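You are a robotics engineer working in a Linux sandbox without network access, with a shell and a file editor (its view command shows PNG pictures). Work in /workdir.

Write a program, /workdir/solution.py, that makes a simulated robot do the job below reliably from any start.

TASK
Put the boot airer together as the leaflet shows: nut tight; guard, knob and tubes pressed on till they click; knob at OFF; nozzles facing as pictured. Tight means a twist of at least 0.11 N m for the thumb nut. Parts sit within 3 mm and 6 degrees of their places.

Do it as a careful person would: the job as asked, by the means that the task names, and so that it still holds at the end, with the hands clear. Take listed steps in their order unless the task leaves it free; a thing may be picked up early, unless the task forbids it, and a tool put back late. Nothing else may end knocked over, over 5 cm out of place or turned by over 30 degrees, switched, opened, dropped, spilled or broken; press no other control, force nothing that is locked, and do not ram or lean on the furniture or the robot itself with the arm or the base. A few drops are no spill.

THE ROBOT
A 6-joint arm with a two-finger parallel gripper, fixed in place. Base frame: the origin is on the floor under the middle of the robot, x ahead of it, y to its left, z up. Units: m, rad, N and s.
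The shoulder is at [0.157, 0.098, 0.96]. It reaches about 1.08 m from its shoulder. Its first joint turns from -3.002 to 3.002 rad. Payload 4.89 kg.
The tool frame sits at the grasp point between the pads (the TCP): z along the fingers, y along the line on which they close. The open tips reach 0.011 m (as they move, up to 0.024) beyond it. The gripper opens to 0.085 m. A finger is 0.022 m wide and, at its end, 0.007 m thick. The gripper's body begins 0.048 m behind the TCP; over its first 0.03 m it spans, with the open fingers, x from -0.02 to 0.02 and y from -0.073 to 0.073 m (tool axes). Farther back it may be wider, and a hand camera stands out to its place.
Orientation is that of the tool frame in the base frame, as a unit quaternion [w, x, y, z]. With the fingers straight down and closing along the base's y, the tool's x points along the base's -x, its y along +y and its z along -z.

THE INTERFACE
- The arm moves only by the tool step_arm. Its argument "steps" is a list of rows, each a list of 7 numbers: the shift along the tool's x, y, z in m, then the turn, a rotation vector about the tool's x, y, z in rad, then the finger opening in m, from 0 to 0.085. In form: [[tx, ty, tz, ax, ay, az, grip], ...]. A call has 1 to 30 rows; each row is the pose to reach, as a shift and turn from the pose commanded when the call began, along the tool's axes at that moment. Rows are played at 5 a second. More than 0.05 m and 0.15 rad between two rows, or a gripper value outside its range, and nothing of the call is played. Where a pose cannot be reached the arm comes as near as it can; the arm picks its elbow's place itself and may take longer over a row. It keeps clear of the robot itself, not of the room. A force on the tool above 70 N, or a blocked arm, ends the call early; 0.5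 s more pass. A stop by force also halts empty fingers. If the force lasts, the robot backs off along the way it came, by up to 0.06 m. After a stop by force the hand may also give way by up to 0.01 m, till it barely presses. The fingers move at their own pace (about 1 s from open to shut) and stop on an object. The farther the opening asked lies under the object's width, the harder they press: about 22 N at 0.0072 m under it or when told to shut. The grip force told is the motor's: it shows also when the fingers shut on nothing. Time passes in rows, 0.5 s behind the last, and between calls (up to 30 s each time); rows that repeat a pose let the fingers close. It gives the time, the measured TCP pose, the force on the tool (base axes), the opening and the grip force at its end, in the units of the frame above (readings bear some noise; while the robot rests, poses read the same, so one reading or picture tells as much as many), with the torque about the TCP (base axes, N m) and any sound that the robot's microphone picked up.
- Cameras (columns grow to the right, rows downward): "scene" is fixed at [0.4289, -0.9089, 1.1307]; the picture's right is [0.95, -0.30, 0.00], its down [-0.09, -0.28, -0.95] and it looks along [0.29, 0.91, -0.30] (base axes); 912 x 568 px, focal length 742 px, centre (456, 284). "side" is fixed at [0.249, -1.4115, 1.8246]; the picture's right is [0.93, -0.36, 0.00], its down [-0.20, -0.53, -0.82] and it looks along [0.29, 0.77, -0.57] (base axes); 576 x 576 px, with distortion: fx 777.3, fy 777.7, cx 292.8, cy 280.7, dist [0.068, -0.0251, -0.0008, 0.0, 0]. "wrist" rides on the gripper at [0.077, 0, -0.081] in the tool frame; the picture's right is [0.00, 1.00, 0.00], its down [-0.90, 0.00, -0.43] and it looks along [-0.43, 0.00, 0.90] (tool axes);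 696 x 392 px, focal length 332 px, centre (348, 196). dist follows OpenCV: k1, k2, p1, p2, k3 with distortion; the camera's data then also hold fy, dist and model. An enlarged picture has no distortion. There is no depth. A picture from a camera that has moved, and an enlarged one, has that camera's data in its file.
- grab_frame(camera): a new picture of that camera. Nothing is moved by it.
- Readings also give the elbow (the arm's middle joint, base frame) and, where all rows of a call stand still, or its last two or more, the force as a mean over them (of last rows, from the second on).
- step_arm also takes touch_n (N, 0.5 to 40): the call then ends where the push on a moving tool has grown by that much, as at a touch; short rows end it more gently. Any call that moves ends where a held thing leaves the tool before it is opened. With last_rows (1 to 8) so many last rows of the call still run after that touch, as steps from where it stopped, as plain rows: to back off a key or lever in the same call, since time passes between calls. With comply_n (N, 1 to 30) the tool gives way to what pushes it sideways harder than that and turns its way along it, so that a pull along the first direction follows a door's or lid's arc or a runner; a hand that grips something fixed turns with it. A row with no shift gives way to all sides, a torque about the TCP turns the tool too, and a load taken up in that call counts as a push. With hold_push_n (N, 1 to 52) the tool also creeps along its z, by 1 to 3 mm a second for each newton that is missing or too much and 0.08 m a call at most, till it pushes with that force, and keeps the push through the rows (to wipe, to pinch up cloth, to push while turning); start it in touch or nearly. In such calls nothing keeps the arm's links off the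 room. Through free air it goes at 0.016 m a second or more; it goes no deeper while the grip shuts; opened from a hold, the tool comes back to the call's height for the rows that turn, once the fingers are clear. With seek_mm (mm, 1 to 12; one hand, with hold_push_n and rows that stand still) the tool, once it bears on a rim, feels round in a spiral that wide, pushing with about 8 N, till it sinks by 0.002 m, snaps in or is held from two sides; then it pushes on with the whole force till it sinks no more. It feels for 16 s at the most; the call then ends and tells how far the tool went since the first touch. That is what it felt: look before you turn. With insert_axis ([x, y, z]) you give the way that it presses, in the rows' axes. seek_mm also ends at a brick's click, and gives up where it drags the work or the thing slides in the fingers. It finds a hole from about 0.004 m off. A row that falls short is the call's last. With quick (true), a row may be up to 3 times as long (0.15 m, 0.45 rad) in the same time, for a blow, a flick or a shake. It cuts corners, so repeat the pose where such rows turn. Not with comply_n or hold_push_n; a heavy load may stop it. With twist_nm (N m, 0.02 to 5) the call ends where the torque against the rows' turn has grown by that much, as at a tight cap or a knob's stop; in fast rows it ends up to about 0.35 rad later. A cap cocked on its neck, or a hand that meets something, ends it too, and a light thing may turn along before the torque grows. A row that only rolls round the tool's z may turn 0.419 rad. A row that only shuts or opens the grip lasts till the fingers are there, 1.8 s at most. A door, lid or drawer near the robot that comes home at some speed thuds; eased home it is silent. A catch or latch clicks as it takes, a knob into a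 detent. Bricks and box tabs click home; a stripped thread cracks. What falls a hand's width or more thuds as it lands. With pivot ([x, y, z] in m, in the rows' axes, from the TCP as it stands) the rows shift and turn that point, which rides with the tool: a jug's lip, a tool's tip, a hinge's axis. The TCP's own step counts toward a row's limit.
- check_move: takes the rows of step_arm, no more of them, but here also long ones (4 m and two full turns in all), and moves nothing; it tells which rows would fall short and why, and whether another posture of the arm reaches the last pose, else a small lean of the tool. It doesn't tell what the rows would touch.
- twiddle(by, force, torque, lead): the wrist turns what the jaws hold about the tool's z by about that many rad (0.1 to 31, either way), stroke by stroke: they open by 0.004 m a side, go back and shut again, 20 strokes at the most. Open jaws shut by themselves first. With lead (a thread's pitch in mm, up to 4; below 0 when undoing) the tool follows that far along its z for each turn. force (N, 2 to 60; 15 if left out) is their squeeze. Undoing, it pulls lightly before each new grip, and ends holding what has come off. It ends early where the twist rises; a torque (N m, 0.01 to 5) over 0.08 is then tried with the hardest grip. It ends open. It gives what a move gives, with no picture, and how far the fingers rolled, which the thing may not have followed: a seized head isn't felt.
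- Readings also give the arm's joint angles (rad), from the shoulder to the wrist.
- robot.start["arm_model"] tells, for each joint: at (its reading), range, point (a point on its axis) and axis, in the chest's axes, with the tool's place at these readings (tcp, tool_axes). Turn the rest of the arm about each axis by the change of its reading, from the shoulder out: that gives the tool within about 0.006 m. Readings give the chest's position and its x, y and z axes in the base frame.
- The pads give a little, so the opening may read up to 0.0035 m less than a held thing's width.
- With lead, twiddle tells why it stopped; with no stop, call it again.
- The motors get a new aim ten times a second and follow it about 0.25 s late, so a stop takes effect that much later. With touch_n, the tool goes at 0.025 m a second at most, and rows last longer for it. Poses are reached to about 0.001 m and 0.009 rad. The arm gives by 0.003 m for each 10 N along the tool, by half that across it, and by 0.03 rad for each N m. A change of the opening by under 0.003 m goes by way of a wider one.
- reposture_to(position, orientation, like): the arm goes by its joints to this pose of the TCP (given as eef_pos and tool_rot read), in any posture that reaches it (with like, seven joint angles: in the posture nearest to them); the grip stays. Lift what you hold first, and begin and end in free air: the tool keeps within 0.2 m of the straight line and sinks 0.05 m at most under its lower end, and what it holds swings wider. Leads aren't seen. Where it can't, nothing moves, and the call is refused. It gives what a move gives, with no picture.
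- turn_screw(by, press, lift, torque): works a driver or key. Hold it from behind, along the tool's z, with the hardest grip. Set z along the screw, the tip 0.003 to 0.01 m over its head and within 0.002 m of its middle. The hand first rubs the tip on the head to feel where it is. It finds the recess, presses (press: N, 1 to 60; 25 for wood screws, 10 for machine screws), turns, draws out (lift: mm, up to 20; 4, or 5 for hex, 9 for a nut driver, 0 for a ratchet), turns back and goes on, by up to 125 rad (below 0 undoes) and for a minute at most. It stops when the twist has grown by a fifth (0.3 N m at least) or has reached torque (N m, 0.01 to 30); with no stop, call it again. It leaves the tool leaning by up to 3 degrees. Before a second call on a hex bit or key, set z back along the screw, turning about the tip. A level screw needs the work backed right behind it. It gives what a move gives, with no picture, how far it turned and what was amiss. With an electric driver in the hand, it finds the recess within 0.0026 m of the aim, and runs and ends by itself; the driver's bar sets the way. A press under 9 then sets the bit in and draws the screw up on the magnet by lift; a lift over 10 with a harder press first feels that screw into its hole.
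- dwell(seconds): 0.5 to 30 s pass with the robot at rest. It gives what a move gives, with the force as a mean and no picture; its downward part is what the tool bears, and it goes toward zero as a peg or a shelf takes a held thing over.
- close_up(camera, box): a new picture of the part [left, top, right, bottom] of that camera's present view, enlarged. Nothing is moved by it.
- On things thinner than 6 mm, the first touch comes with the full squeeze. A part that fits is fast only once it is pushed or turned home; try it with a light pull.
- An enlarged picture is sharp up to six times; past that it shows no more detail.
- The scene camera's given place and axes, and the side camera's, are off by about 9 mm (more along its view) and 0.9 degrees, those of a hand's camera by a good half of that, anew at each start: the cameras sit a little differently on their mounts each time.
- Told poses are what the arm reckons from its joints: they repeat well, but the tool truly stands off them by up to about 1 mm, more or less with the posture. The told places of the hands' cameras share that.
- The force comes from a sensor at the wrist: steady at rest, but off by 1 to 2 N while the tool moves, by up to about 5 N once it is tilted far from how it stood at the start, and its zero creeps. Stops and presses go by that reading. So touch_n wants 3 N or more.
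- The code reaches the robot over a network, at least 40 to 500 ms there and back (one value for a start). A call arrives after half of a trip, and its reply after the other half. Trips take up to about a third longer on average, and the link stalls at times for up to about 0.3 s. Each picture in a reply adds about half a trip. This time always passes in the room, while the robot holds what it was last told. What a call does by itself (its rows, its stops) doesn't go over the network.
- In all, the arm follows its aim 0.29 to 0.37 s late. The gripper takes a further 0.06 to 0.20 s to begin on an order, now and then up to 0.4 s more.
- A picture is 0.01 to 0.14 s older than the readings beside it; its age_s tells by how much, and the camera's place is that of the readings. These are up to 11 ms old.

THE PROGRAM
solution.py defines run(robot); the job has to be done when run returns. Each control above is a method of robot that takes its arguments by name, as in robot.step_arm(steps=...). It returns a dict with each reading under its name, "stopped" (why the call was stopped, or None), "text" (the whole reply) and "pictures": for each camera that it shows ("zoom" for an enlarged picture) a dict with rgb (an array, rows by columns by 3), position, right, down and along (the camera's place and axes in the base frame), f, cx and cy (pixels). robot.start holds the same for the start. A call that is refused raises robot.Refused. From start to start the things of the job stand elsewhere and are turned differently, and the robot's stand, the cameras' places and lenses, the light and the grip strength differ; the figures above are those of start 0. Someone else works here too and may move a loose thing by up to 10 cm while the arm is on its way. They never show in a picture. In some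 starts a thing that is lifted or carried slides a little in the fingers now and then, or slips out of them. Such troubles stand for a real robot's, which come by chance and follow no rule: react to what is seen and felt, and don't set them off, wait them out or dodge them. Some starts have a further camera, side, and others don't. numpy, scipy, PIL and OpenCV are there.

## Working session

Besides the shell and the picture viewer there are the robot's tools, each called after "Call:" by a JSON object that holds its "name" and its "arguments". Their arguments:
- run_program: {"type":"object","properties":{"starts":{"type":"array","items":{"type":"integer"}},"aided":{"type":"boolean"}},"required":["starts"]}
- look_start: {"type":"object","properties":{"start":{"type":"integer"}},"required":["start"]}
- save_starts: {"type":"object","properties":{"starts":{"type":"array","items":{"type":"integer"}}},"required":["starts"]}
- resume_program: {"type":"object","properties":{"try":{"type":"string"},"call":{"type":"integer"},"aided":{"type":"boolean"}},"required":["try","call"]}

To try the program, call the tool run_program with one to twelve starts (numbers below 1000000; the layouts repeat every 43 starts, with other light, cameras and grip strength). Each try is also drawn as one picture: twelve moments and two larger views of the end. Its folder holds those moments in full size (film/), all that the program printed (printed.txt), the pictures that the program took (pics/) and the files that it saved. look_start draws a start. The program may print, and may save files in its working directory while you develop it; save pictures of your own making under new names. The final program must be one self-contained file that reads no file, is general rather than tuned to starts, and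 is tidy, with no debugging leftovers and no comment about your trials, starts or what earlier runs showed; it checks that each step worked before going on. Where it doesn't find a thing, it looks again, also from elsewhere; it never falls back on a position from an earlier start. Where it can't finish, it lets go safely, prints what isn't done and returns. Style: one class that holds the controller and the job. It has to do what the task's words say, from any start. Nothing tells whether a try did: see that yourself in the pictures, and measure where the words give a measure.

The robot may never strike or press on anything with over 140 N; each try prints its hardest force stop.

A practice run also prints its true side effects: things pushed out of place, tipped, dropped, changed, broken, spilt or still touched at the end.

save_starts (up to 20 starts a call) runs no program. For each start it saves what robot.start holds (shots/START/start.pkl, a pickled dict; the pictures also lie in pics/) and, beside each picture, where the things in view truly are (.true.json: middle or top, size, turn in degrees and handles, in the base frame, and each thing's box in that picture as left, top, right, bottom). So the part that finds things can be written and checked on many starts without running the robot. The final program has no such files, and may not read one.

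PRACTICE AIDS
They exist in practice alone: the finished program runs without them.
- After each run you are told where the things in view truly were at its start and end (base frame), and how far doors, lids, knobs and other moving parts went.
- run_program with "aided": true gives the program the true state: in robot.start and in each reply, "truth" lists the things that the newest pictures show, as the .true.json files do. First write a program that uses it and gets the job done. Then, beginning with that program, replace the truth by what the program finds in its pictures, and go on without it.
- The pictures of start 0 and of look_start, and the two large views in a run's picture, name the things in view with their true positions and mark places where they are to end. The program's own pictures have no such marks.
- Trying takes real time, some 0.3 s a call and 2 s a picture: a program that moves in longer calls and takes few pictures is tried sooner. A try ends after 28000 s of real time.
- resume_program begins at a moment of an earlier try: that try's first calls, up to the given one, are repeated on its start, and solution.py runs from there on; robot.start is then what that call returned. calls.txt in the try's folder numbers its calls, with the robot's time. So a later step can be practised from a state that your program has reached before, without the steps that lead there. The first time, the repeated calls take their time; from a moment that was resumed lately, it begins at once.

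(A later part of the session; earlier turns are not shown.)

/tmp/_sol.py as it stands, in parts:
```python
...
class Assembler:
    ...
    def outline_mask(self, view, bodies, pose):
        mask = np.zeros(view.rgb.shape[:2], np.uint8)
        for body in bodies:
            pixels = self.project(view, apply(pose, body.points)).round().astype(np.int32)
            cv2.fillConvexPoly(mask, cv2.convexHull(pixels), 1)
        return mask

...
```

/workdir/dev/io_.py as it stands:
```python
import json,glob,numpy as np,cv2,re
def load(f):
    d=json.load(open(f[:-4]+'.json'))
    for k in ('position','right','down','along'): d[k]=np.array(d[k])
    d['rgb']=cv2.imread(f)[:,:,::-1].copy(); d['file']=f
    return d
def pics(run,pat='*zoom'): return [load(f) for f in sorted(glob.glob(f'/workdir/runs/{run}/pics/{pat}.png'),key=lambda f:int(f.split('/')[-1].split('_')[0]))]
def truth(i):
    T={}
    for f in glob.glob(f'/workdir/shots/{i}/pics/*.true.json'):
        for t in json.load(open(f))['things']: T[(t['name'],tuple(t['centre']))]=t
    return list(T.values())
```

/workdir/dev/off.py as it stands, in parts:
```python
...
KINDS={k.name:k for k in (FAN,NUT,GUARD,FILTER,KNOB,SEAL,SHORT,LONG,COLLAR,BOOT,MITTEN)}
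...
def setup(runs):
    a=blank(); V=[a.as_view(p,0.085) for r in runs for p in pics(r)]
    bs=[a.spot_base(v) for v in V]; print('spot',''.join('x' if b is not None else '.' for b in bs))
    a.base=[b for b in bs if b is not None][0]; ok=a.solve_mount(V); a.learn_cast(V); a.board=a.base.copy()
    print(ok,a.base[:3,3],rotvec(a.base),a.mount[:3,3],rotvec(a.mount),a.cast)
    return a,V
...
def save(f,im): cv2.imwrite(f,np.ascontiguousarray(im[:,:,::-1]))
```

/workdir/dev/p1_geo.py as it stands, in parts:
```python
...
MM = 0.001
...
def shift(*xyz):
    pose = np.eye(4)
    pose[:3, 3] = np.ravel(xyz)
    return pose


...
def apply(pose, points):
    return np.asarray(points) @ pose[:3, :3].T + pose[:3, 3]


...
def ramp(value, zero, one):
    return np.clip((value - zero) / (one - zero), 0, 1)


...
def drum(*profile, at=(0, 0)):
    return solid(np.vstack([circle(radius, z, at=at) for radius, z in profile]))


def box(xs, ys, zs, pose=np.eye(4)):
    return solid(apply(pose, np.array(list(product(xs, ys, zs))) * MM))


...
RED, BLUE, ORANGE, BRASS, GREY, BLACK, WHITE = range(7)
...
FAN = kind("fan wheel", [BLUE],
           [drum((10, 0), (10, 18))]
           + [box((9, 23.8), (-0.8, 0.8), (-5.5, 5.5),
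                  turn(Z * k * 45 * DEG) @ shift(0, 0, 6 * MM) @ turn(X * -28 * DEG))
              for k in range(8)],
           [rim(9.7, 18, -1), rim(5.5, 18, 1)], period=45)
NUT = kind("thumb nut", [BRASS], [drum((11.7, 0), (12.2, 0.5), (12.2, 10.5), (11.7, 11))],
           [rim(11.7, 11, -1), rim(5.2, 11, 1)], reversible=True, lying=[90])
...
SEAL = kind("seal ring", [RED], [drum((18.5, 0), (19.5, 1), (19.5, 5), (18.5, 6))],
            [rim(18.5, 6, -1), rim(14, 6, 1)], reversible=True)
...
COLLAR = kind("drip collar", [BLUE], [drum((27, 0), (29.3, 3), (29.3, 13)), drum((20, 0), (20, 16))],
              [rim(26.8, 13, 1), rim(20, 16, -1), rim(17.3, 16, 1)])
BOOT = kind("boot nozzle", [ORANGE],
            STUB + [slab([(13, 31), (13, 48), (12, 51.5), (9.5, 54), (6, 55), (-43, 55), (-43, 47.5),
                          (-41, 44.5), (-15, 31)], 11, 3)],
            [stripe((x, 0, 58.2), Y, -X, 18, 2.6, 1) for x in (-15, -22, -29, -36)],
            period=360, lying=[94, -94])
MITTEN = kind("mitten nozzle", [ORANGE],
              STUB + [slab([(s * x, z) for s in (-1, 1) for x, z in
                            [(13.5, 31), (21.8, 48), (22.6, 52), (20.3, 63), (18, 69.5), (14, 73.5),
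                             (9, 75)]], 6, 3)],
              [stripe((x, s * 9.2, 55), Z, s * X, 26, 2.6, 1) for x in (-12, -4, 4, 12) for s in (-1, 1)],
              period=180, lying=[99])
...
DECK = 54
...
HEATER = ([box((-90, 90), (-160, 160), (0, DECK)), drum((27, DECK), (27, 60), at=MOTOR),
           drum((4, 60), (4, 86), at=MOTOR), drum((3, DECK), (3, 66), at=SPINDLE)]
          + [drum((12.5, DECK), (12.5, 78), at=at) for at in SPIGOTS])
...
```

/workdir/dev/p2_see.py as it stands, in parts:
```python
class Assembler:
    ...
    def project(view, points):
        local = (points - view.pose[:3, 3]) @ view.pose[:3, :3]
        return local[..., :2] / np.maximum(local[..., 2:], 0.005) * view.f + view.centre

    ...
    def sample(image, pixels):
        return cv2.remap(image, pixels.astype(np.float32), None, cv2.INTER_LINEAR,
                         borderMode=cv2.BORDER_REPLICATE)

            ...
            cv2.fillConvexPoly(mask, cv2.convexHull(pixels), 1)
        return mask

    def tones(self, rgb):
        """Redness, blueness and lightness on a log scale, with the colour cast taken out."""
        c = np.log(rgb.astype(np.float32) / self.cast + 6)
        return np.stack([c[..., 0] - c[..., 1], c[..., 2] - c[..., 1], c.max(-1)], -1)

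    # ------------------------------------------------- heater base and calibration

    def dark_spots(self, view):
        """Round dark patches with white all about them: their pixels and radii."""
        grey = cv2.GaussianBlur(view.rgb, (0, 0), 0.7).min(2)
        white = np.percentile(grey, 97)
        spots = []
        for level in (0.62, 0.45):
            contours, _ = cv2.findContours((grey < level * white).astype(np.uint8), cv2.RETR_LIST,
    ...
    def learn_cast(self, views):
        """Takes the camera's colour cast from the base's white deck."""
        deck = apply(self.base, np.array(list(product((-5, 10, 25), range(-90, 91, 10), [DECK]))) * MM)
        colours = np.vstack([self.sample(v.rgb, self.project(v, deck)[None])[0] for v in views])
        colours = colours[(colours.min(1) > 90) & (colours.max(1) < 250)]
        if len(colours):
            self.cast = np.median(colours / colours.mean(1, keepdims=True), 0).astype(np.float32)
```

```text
truly, at the start (base frame, m): heater base middle [0.675, 0.085, 0.793], turned -90.0 degrees; fan wheel middle [0.481, 0.225, 0.759], turned 175.0 degrees; air filter middle [0.435, 0.006, 0.758], turned -149.0 degrees; seal ring middle [0.463, 0.395, 0.761], turned -90.0 degrees; boot nozzle middle [0.668, 0.379, 0.779], turned -20.0 degrees; drip collar middle [0.436, 0.47, 0.758], turned -126.0 degrees; seal ring middle [0.463, -0.225, 0.761], turned -90.0 degrees; boot nozzle middle [0.642, -0.194, 0.779], turned 92.0 degrees; drip collar middle [0.544, -0.332, 0.758], turned 14.0 degrees; seal ring middle [0.463, 0.32, 0.761], turned -90.0 degrees; mitten nozzle middle [0.758, 0.312, 0.789], turned 51.0 degrees; seal ring middle [0.463, -0.15, 0.761], turned -90.0 degrees; mitten nozzle middle [0.71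, -0.294, 0.789], turned 54.0 degrees; thumb nut middle [0.416, 0.119, 0.755], turned 142.0 degrees; fan guard middle [0.515, 0.108, 0.775], turned 121.0 degrees; timer knob middle [0.437, -0.281, 0.759], turned -125.0 degrees
truly, at the end (base frame, m): heater base middle [0.675, 0.085, 0.793], turned -90.0 degrees; fan wheel middle [0.481, 0.225, 0.759], turned 175.0 degrees; air filter middle [0.435, 0.006, 0.758], turned -149.0 degrees; seal ring middle [0.463, 0.395, 0.761], turned -90.0 degrees; boot nozzle middle [0.668, 0.379, 0.779], turned -20.0 degrees; drip collar middle [0.436, 0.47, 0.758], turned -126.0 degrees; seal ring middle [0.463, -0.225, 0.761], turned -90.0 degrees; boot nozzle middle [0.642, -0.194, 0.779], turned 92.0 degrees; drip collar middle [0.544, -0.332, 0.758], turned 14.0 degrees; seal ring middle [0.463, 0.32, 0.761], turned -90.0 degrees; mitten nozzle middle [0.758, 0.312, 0.789], turned 51.0 degrees; seal ring middle [0.463, -0.15, 0.761], turned -90.0 degrees; mitten nozzle middle [0.71, -0.294, 0.789], turned 54.0 degrees; thumb nut middle [0.416, 0.119, 0.755], turned 142.0 degrees; fan guard middle [0.515, 0.108, 0.775], turned 121.0 degrees; timer knob middle [0.437, -0.281, 0.759], turned -125.0 degrees
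5.4 [ 0.8 -0.5  0. ] [-0.0027  0.0003 -0.0012] [0.271, 0.351, 0.0, 1.443, 1.796, 1.834, 1.658]
8.5 [ 0.5 -0.3  0.1] [ 0.0018  0.001  -0.0027] [-0.37, 0.19, 0.0, 1.698, 1.782, 1.072, 0.956]
12.6 [-0.   1.1  0.3] [ 0.0007 -0.0006 -0.0007] [-0.056, 0.791, 0.0, 0.803, 1.075, 1.599, -0.045]
16.7 [-1.3  0.4 -0.9] [ 0.001  -0.0007 -0.0013] [0.204, 0.307, 0.0, 1.573, 1.871, 2.079, -1.154]
19.9 [-0.9  0.6  0.3] [-0.0009 -0.0002 -0.0019] [-0.431, 0.215, 0.0, 1.602, 1.77, 1.318, -1.833]
True [0.67488437 0.08592337 0.7496495 ] [ 0.00054732  0.00033789 -0.01257791] [-0.00484586 -0.00968793  0.00706816]
24.1 [-0.1  0.7  0.7] [-0.001   0.0009 -0.0001] [-0.744, 0.785, 0.0, 0.578, 1.119, 1.447, -0.817]
27.1 [0.1 0.8 0.4] [-0.0026 -0.     -0.0022] [-0.45, 0.447, 0.0, 1.14, 1.45, 1.491, -0.487]
30.0 [ 0.3  0.9 -0.1] [-0.0013  0.0006 -0.0015] [-0.073, 0.4, 0.0, 1.22, 1.541, 1.576, -0.066]
33.0 [0.  0.8 0.3] [-0.0011 -0.0002 -0.0001] [0.297, 0.614, 0.0, 0.883, 1.379, 1.665, 0.325]
35.5 [ 0.1  0.9 -0.1] [-0.002   0.0002 -0.001 ] [0.508, 0.866, 0.0, 0.449, 1.23, 1.644, 0.536]
38.2 [ 0.4  0.9 -0.1] [-0.0014 -0.0007 -0.0005] [0.726, 0.677, 0.0, 0.812, 1.204, 1.669, 0.806]
41.0 [0.1 1.3 0. ] [-0.0001 -0.0003 -0.0015] [0.4, 0.199, 0.0, 1.529, 1.55, 1.648, 0.438]
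44.0 [0.4 0.9 0.6] [-0.0004 -0.0011 -0.0023] [-0.099, -0.058, 0.0, 1.812, 1.628, 1.587, -0.098]
46.9 [0.3 1.  0.2] [-0.0017 -0.0006 -0.0004] [-0.623, 0.005, 0.0, 1.744, 1.559, 1.532, -0.663]
49.8 [0.3 0.9 0.3] [-0.0002 -0.0004 -0.0014] [-0.949, 0.335, 0.0, 1.333, 1.367, 1.531, -1.019]
True [0.67496513 0.08592559 0.74956215] [ 0.00095622  0.00046341 -0.01263345] [-0.00459028 -0.01098112  0.00847088]
2 /workdir/runs/011_start17 True

start 18: the program ran to its end; ended at 54 s after 32 calls; force stops 0; side effects: none; picture: runs/011_start18/film.png
truly, at the start (base frame, m): heater base middle [0.725, 0.135, 0.793], turned -90.0 degrees; fan wheel middle [0.503, 0.272, 0.759], turned -148.0 degrees; air filter middle [0.511, 0.088, 0.758], turned 47.0 degrees; seal ring middle [0.513, 0.445, 0.761], turned -90.0 degrees; boot nozzle middle [0.63, 0.475, 0.779], turned 12.0 degrees; drip collar middle [0.522, 0.522, 0.758], turned 119.0 degrees; seal ring middle [0.513, -0.175, 0.761], turned -90.0 degrees; boot nozzle middle [0.622, -0.375, 0.757], turned -97.0 degrees; drip collar middle [0.473, -0.011, 0.758], turned 8.0 degrees; seal ring middle [0.513, 0.37, 0.761], turned -90.0 degrees; mitten nozzle middle [0.554, 0.678, 0.755], turned 40.0 degrees; seal ring middle [0.513, -0.1, 0.761], turned -90.0 degrees; mitten nozzle middle [0.57, -0.239, 0.789], turned -38.0 degrees; thumb nut middle [0.731, 0.329, 0.755], turned -62.0 degrees; fan guard middle [0.548, 0.19, 0.775], turned -90.0 degrees; timer knob middle [0.557, -0.043, 0.759], turned -43.0 degrees
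truly, at the end (base frame, m): heater base middle [0.725, 0.135, 0.793], turned -90.0 degrees; fan wheel middle [0.503, 0.272, 0.759], turned -148.0 degrees; air filter middle [0.511, 0.088, 0.758], turned 47.0 degrees; seal ring middle [0.513, 0.445, 0.761], turned -90.0 degrees; boot nozzle middle [0.63, 0.475, 0.779], turned 12.0 degrees; drip collar middle [0.522, 0.522, 0.758], turned 119.0 degrees; seal ring middle [0.513, -0.175, 0.761], turned -90.0 degrees; boot nozzle middle [0.622, -0.375, 0.757], turned -97.0 degrees; drip collar middle [0.473, -0.011, 0.758], turned 8.0 degrees; seal ring middle [0.513, 0.37, 0.761], turned -90.0 degrees; mitten nozzle middle [0.554, 0.678, 0.755], turned 40.0 degrees; seal ring middle [0.513, -0.1, 0.761], turned -90.0 degrees; mitten nozzle middle [0.57, -0.239, 0.789], turned -38.0 degrees; thumb nut middle [0.731, 0.329, 0.755], turned -62.0 degrees; fan guard middle [0.548, 0.19, 0.775], turned -90.0 degrees; timer knob middle [0.557, -0.043, 0.759], turned -43.0 degrees
6.4 [ 0.6 -1.  -0.3] [0.0016 0.0007 0.0014] [0.314, 0.513, 0.0, 1.178, 1.674, 1.827, 1.705]
9.7 [-0.  -1.1 -0.1] [0.0009 0.0008 0.0013] [-0.265, 0.293, 0.0, 1.562, 1.81, 1.065, 1.079]
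14.1 [0.4 0.2 0.4] [0.0005 0.0015 0.0018] [0.002, 1.028, 0.0, 0.342, 0.857, 1.566, 0.002]
18.4 [-0.3  1.3 -0.5] [-0.0028  0.0017  0.0013] [0.257, 0.457, 0.0, 1.332, 1.742, 2.077, -1.089]
21.7 [0.2 0.9 0. ] [-0.0005  0.0012  0.0011] [-0.328, 0.304, 0.0, 1.478, 1.768, 1.312, -1.723]
True [0.72417301 0.13617342 0.75022426] [-0.00127323 -0.00390085 -0.00774079] [-0.00462022  0.00044258 -0.00105965]
26.1 [ 0.9 -0.2  0. ] [-0.0003  0.0013  0.0018] [-0.653, 0.869, 0.0, 0.419, 1.059, 1.429, -0.726]
29.2 [0.8 0.1 0.4] [-0.0009  0.0016  0.0006] [-0.356, 0.548, 0.0, 0.988, 1.407, 1.477, -0.396]
32.4 [1.  0.2 0.3] [0.     0.0004 0.0007] [0.003, 0.553, 0.0, 0.988, 1.459, 1.569, 0.009]
35.5 [ 1.   0.4 -0.2] [-0.0002  0.0015  0.0021] [0.342, 0.869, 0.0, 0.44, 1.189, 1.67, 0.37]
38.2 [ 0.9  0.5 -0. ] [-0.0011  0.0025  0.0017] [0.478, 0.89, 0.0, 0.412, 1.309, 1.562, 0.482]
41.1 [0.8 0.3 0. ] [-0.0006  0.0009  0.0014] [0.71, 0.862, 0.0, 0.494, 1.107, 1.653, 0.773]
44.3 [0.7 0.6 0.2] [0.0013 0.0017 0.0017] [0.442, 0.368, 0.0, 1.307, 1.492, 1.637, 0.476]
47.4 [0.7 0.3 0.1] [0.0004 0.0032 0.0019] [0.003, 0.086, 0.0, 1.665, 1.621, 1.567, 0.002]
50.6 [ 0.5 -0.1 -0. ] [-0.0007  0.001   0.0004] [-0.483, 0.082, 0.0, 1.658, 1.555, 1.515, -0.52]
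53.7 [0.6 0.3 0.3] [-0.0004  0.0016  0.0012] [-0.841, 0.351, 0.0, 1.312, 1.368, 1.494, -0.915]
True [0.72429544 0.13618458 0.75006821] [-0.00139967 -0.00390527 -0.00771655] [-0.00467479  0.00111266 -0.0012576 ]
2 /workdir/runs/011_start18 True

start 19: the program ran to its end; ended at 47 s after 32 calls; force stops 0; side effects: none; picture: runs/011_start19/film.png
truly, at the start (base frame, m): heater base middle [0.675, 0.185, 0.793], turned -90.0 degrees; fan wheel middle [0.456, 0.277, 0.759], turned -43.0 degrees; air filter middle [0.433, 0.161, 0.758], turned -30.0 degrees; seal ring middle [0.463, 0.495, 0.761], turned -90.0 degrees; boot nozzle middle [0.476, 0.665, 0.769], turned 46.0 degrees; drip collar middle [0.555, 0.656, 0.754], turned 1.0 degrees; seal ring middle [0.463, -0.125, 0.761], turned -90.0 degrees; boot nozzle middle [0.595, -0.067, 0.779], turned -141.0 degrees; drip collar middle [0.567, -0.214, 0.758], turned 78.0 degrees; seal ring middle [0.463, 0.42, 0.761], turned -90.0 degrees; mitten nozzle middle [0.627, 0.394, 0.789], turned -146.0 degrees; seal ring middle [0.463, -0.05, 0.761], turned -90.0 degrees; mitten nozzle middle [0.433, 0.08, 0.789], turned 170.0 degrees; fan guard middle [0.54, 0.412, 0.775], turned -103.0 degrees; timer knob middle [0.764, -0.017, 0.759], turned 82.0 degrees; long tube middle [0.452, 0.351, 0.812], turned 142.0 degrees
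truly, at the end (base frame, m): heater base middle [0.675, 0.185, 0.793], turned -90.0 degrees; fan wheel middle [0.456, 0.277, 0.759], turned -43.0 degrees; air filter middle [0.433, 0.161, 0.758], turned -30.0 degrees; seal ring middle [0.463, 0.495, 0.761], turned -90.0 degrees; boot nozzle middle [0.476, 0.665, 0.769], turned 46.0 degrees; drip collar middle [0.555, 0.656, 0.754], turned 1.0 degrees; seal ring middle [0.463, -0.125, 0.761], turned -90.0 degrees; boot nozzle middle [0.595, -0.067, 0.779], turned -141.0 degrees; drip collar middle [0.567, -0.214, 0.758], turned 78.0 degrees; seal ring middle [0.463, 0.42, 0.761], turned -90.0 degrees; mitten nozzle middle [0.627, 0.394, 0.789], turned -146.0 degrees; seal ring middle [0.463, -0.05, 0.761], turned -90.0 degrees; mitten nozzle middle [0.433, 0.08, 0.789], turned 170.0 degrees; fan guard middle [0.54, 0.412, 0.775], turned -103.0 degrees; timer knob middle [0.764, -0.017, 0.759], turned 82.0 degrees; long tube middle [0.452, 0.351, 0.812], turned 142.0 degrees
5.5 [ 0.4  0.9 -0.2] [-0.0002  0.0028  0.0014] [0.4, 0.459, 0.0, 1.283, 1.709, 1.826, 1.792]
8.4 [-0.3  0.6  0.1] [0.0008 0.0005 0.0017] [-0.213, 0.183, 0.0, 1.735, 1.901, 1.059, 1.14]
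12.3 [-1.1  0.3 -0.4] [-0.001   0.0003  0.0002] [0.059, 0.838, 0.0, 0.724, 1.045, 1.543, 0.049]
16.2 [-1.  -0.9 -0.2] [-0.0004 -0.0002  0.0023] [0.344, 0.401, 0.0, 1.424, 1.735, 2.068, -0.99]
19.1 [-0.5 -0.8 -0.3] [ 0.0006 -0.0004  0.0012] [-0.279, 0.19, 0.0, 1.649, 1.833, 1.316, -1.672]
True [0.67563604 0.1858843  0.74943547] [ 0.00133468  0.00066471 -0.01102195] [-0.00861928  0.0071325   0.00733019]
23.1 [-0.8 -0.   0.1] [-0.0013 -0.0002  0.0003] [-0.642, 0.616, 0.0, 0.869, 1.25, 1.422, -0.721]
25.8 [-1.1  0.1  0.1] [-0.0013  0.0003  0.0015] [-0.311, 0.398, 0.0, 1.218, 1.499, 1.47, -0.347]
28.5 [-0.9  0.3 -0.2] [-0.0012  0.0001  0.0003] [0.077, 0.457, 0.0, 1.136, 1.51, 1.567, 0.077]
31.2 [-0.9  0.5 -0.2] [ 0.      0.0016 -0.    ] [0.419, 0.801, 0.0, 0.564, 1.234, 1.653, 0.457]
33.3 [-0.7  0.3 -0.1] [-0.0018  0.0006  0.0018] [0.536, 0.86, 0.0, 0.471, 1.339, 1.534, 0.524]
35.8 [-1.1  0.4 -0.7] [-0.0006  0.0012  0.001 ] [0.789, 0.927, 0.0, 0.368, 1.035, 1.618, 0.848]
38.4 [-0.8  0.5 -0.3] [-0.0019  0.0013  0.0019] [0.545, 0.358, 0.0, 1.316, 1.482, 1.616, 0.579]
41.1 [-1.   0.3 -0.2] [-0.0008 -0.0011  0.0011] [0.106, 0.01, 0.0, 1.747, 1.634, 1.553, 0.101]
43.8 [-0.8  0.1 -0.2] [-0.0005  0.0001  0.0011] [-0.436, -0.056, 0.0, 1.801, 1.564, 1.506, -0.475]
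46.5 [-0.8 -0.1 -0.2] [-0.0003 -0.0011  0.0008] [-0.846, 0.188, 0.0, 1.527, 1.414, 1.497, -0.918]
True [0.67568375 0.18579272 0.74945225] [ 0.00132583  0.0006641  -0.01107681] [-0.00881459  0.00672629  0.0063663 ]
2 /workdir/runs/011_start19 True
```

```bash
cd /workdir
python3 - <<'E'
s=open('/workdir/dev/p2_see.py').read()
i=s.index('    def tones(self'); j=s.index('    # ------------------------------------------------- heater base')
s=s[:i]+'''    def likeness(self, rgb, colours, white):
        """How well pixels match any of the colours (0 to 1); white is the light's level."""
        r, g, b = np.moveaxis(np.log(rgb.astype(np.float32) / self.cast + 8), -1, 0)
        red, blue, light = r - g, b - g, np.exp(g) / white
        plain = ramp(np.hypot(red, blue - 0.03), 0.2, 0.11)
        tests = {
            RED: lambda: ramp(red, 0.5, 0.75) * ramp(blue, -0.42, -0.28),
            BLUE: lambda: ramp(blue - red, 0.35, 0.6) * ramp(blue, 0.1, 0.25),
            ORANGE: lambda: ramp(red, 0.47, 0.58) * ramp(blue, -0.35, -0.5),
            BRASS: lambda: ramp(red, 0.5, 0.38) * ramp(blue + 1.3 * red, -0.3, -0.5),
            GREY: lambda: plain * ramp(light, 0.88, 0.75),
            BLACK: lambda: plain * ramp(light, 0.45, 0.33),
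            WHITE: lambda: ramp(np.hypot(red, blue), 0.25, 0.15) * ramp(light, 0.6, 0.75)}
        return np.max([tests[colour]() for colour in colours], 0).astype(np.float32)

'''+s[j:]
s=s.replace('''            self.cast = np.median(colours / colours.mean(1, keepdims=True), 0).astype(np.float32)
''','''            self.cast = np.median(colours / colours.mean(1, keepdims=True), 0).astype(np.float32)
            self.white = float(np.median(colours))
''')
open('/workdir/dev/p2_see.py','w').write(s)
E
python3 - <<'E'
exec(open('/workdir/dev/off.py').read())
rows=[]
pal=np.array([[255,0,0],[0,80,255],[255,140,0],[255,255,0],[90,90,90],[160,0,160],[255,255,255]],np.float32)
for s in [0,1,2,3,4,6,7,12,13,17,18,19]:
    import io,contextlib
    with contextlib.redirect_stdout(io.StringIO()): a,V=setup([f'011_start{s}'])
    deck = apply(a.base, np.array(list(product((-5, 10, 25), range(-90, 91, 10), [DECK]))) * MM)
    print(s,a.cast,a.white,[int(np.percentile(a.sample(v.rgb,a.project(v,deck)[None])[0][:,1],80)) for v in V])
    if s in (2,3,12,13,17,19):
        v=V[12 if s!=2 else 9]; m=np.stack([a.likeness(v.rgb,[c],a.white) for c in range(7)],-1)
        rows.append(np.hstack([v.rgb,np.clip(m@pal,0,255).astype(np.uint8)]))
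save('/tmp/m.png',cv2.resize(np.vstack([np.hstack(rows[i:i+2]) for i in (0,2,4)]),None,fx=.7,fy=.7,interpolation=cv2.INTER_AREA))
E
```

```text
0 [1.0389 0.9951 0.9662] 214.0 [213, 245, 240, 225, 215, 207, 207, 212, 228, 228, 220, 215, 215, 219, 207, 201]
1 [1.0402 1.0043 0.9559] 212.0 [222, 213, 232, 195, 227, 219, 210, 216, 231, 215, 214, 221, 219, 201, 193, 206]
2 [1.0405 1.     0.9593] 209.0 [220, 230, 223, 199, 223, 203, 206, 226, 215, 196, 212, 243, 200, 219, 204, 197]
3 [1.0266 0.9793 0.9941] 230.0 [226, 246, 239, 221, 231, 225, 224, 232, 226, 240, 236, 225, 211, 236, 220, 232]
4 [1.0639 0.9902 0.946 ] 204.0 [216, 198, 213, 195, 208, 223, 192, 205, 204, 219, 227, 212, 188, 201, 177, 202]
6 [1.0226 0.9925 0.9848] 211.0 [226, 240, 206, 193, 201, 220, 202, 232, 217, 228, 216, 210, 204, 211, 204, 197]
7 [1.0423 0.9971 0.9602] 217.0 [228, 222, 220, 182, 235, 225, 195, 239, 224, 215, 219, 230, 215, 223, 213, 204]
12 [1.0491 0.9845 0.9665] 172.0 [176, 180, 178, 166, 179, 167, 162, 181, 170, 171, 166, 182, 170, 167, 142, 168]
13 [1.0327 0.9815 0.9861] 236.0 [240, 255, 255, 250, 255, 255, 255, 254, 255, 252, 255, 255, 235, 251, 247, 255]
17 [0.9925 1.0061 1.0015] 218.0 [224, 236, 230, 206, 229, 220, 214, 203, 223, 222, 209, 225, 222, 225, 200, 230]
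18 [1.0166 0.9908 0.9925] 177.0 [162, 173, 188, 147, 187, 186, 184, 183, 185, 165, 180, 166, 177, 176, 156, 181]
19 [1.0174 0.9985 0.9845] 230.0 [227, 237, 233, 195, 246, 235, 215, 233, 242, 239, 255, 232, 248, 255, 249, 226]
```

View /tmp/m.png

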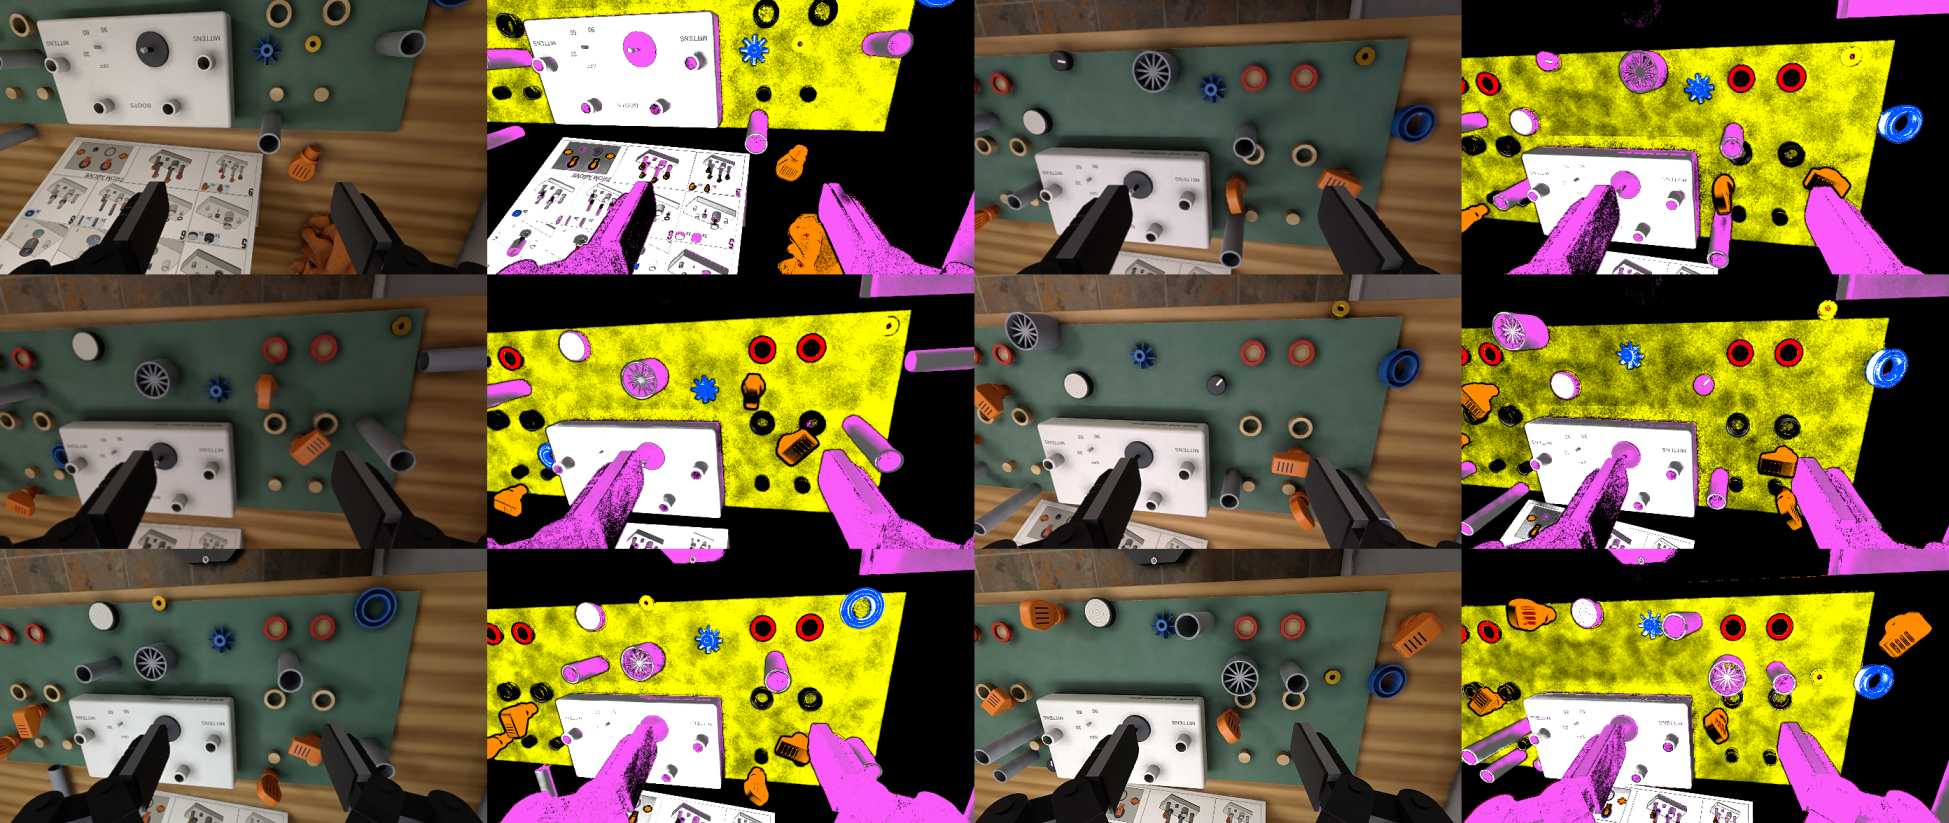

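```bash
cd /workdir && cat >> dev/off.py <<'E'
import io,contextlib,time
STARTS=[0,1,2,3,4,6,7,12,13,17,18,19]
def quiet(s,run='011'):
    with contextlib.redirect_stdout(io.StringIO()): return setup([f'{run}_start{s}'])
E
python3 - <<'E'
exec(open('/workdir/dev/off.py').read())
print(truth(0)[1])
D={}
for s in STARTS:
    a,V=quiet(s); T=truth(s); off=a.base[:3,3]-[t for t in T if t['name']=='heater base'][0]['centre']+[0,0,.043]
    S={}
    for v in V[6:]:
        fm=cv2.dilate(a.outline_mask(v,v.fingers,v.tool),np.ones((9,9),np.uint8))|a.outline_mask(v,HEATER,a.base)
        rgb=cv2.GaussianBlur(v.rgb,(0,0),.7).astype(np.float32)/a.cast+8
        h=cv2.cvtColor(rgb,cv2.COLOR_RGB2HSV); h[...,0]=(h[...,0]+60)%360-60; h[...,2]/=a.white
        for t in T:
            k=KINDS.get(t['name'])
            if not k or abs(t['centre'][2]-k.height/2-.75-(.008 if k is SEAL else 0))>.001: continue
            P=shift(np.array(t['centre'])+off-k.middle)
            if k in(BOOT,MITTEN): b=[drum((8,20),(8,54))]; 
            elif k is FAN: b=k.bodies[:1]
            else: b=k.bodies
            m=cv2.erode(a.outline_mask(v,b,P),np.ones((3,3),np.uint8))
            if k in(SEAL,COLLAR,NUT): r={SEAL.name:15,COLLAR.name:19,NUT.name:6}[k.name]; m&=1-a.outline_mask(v,[drum((r,0),(r,k.height/MM))],P)
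            S.setdefault('nozzle' if k in(BOOT,MITTEN) else k.name,[]).append(h[(m>0)&(fm==0)])
        for n,b in [('wood',[box((-280,200),(-580,-540),(-11,-10)),box((-280,200),(560,600),(-11,-10))]),('mat',[box((-110,-95),(-160,160),(-1,0)),box((70,100),(-440,-340),(-1,0))]),('peg',[drum((8,15),(8,16),at=(38,y)) for y in(-310,-235,235,310)])]:
            S.setdefault(n,[]).append(h[(a.outline_mask(v,b,a.base)>0)&(fm==0)])
    for n,x in S.items(): D.setdefault(n,[]).append(np.percentile(np.vstack(x),[12,50,88],axis=0))
np.set_printoptions(precision=2)
for n,x in D.items():
    x=np.array(x); print(f'{n:12}',*[f'{c} {x[:,0,i].min():.2f} [{x[:,1,i].min():.2f} {x[:,1,i].max():.2f}] {x[:,2,i].max():.2f} |' for i,c in enumerate('HSV')])
for n in ('seal ring','nozzle','wood','thumb nut'): print(n,np.array(D[n])[:,1,0].round(),np.array(D[n])[:,1,1])
for n in ('mat','fan guard'): print(n,np.array(D[n])[:,1,1],np.array(D[n])[:,1,2])
E
```

```text
{'name': 'fan wheel', 'centre': [0.564, 0.15, 0.759], 'size': [0.048, 0.048, 0.018], 'yaw': -130.0, 'tilt': 0, 'foot_top_z': [0.75, 0.768], 'box': [310, 308, 342, 326]}
fan wheel    H 213.81 [216.00 218.39] 235.40 | S 0.03 [0.62 0.68] 0.81 | V 0.21 [0.40 0.60] 0.81 |
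air filter   H 26.01 [40.78 57.85] 191.11 | S 0.03 [0.04 0.06] 0.16 | V 0.10 [0.80 0.97] 1.03 |
seal ring    H 2.40 [3.50 5.23] 8.31 | S 0.48 [0.66 0.70] 0.74 | V 0.41 [0.58 0.69] 0.81 |
nozzle       H 18.37 [22.23 23.92] 25.91 | S 0.57 [0.73 0.81] 0.87 | V 0.39 [0.54 0.75] 1.02 |
drip collar  H 213.58 [217.43 220.93] 227.90 | S 0.44 [0.60 0.68] 0.79 | V 0.16 [0.27 0.44] 0.67 |
fan guard    H 21.94 [208.18 218.90] 238.22 | S 0.03 [0.06 0.10] 0.14 | V 0.13 [0.29 0.39] 0.67 |
timer knob   H -25.70 [83.90 229.50] 274.05 | S 0.02 [0.04 0.09] 0.24 | V 0.07 [0.24 0.30] 0.50 |
wood         H 28.96 [31.70 33.30] 34.92 | S 0.26 [0.50 0.54] 0.60 | V 0.38 [0.54 0.69] 0.82 |
mat          H 26.94 [137.04 150.48] 155.02 | S 0.19 [0.21 0.24] 0.51 | V 0.18 [0.23 0.34] 0.51 |
peg          H 33.19 [36.25 37.28] 38.49 | S 0.24 [0.32 0.36] 0.40 | V 0.50 [0.75 0.82] 0.97 |
thumb nut    H 32.19 [41.29 44.68] 60.14 | S 0.49 [0.65 0.78] 0.83 | V 0.16 [0.46 0.96] 1.31 |
long tube    H 48.05 [204.98 204.98] 227.06 | S 0.02 [0.06 0.06] 0.09 | V 0.16 [0.37 0.37] 0.56 |
seal ring [5. 5. 5. 3. 5. 4. 4. 4. 4. 4. 4. 4.] [0.69 0.7  0.69 0.67 0.7  0.68 0.69 0.7  0.66 0.69 0.68 0.66]
nozzle [23. 23. 24. 23. 23. 22. 24. 23. 23. 23. 23. 23.] [0.8  0.8  0.79 0.77 0.76 0.81 0.76 0.8  0.76 0.79 0.74 0.73]
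wood [33. 33. 33. 33. 32. 32. 33. 32. 33. 33. 32. 33.] [0.53 0.54 0.52 0.51 0.53 0.53 0.54 0.54 0.5  0.53 0.53 0.51]
thumb nut [45. 45. 43. 43. 44. 41. 42. 42. 44.] [0.7  0.68 0.76 0.74 0.65 0.78 0.78 0.76 0.65]
mat [0.22 0.21 0.22 0.23 0.22 0.23 0.22 0.22 0.21 0.23 0.24 0.22] [0.3  0.34 0.28 0.25 0.28 0.23 0.25 0.29 0.33 0.27 0.28 0.29]
fan guard [0.07 0.06 0.08 0.09 0.07 0.08 0.07 0.08 0.07 0.08 0.1  0.08] [0.33 0.39 0.34 0.33 0.33 0.33 0.29 0.33 0.39 0.34 0.34 0.34]
```

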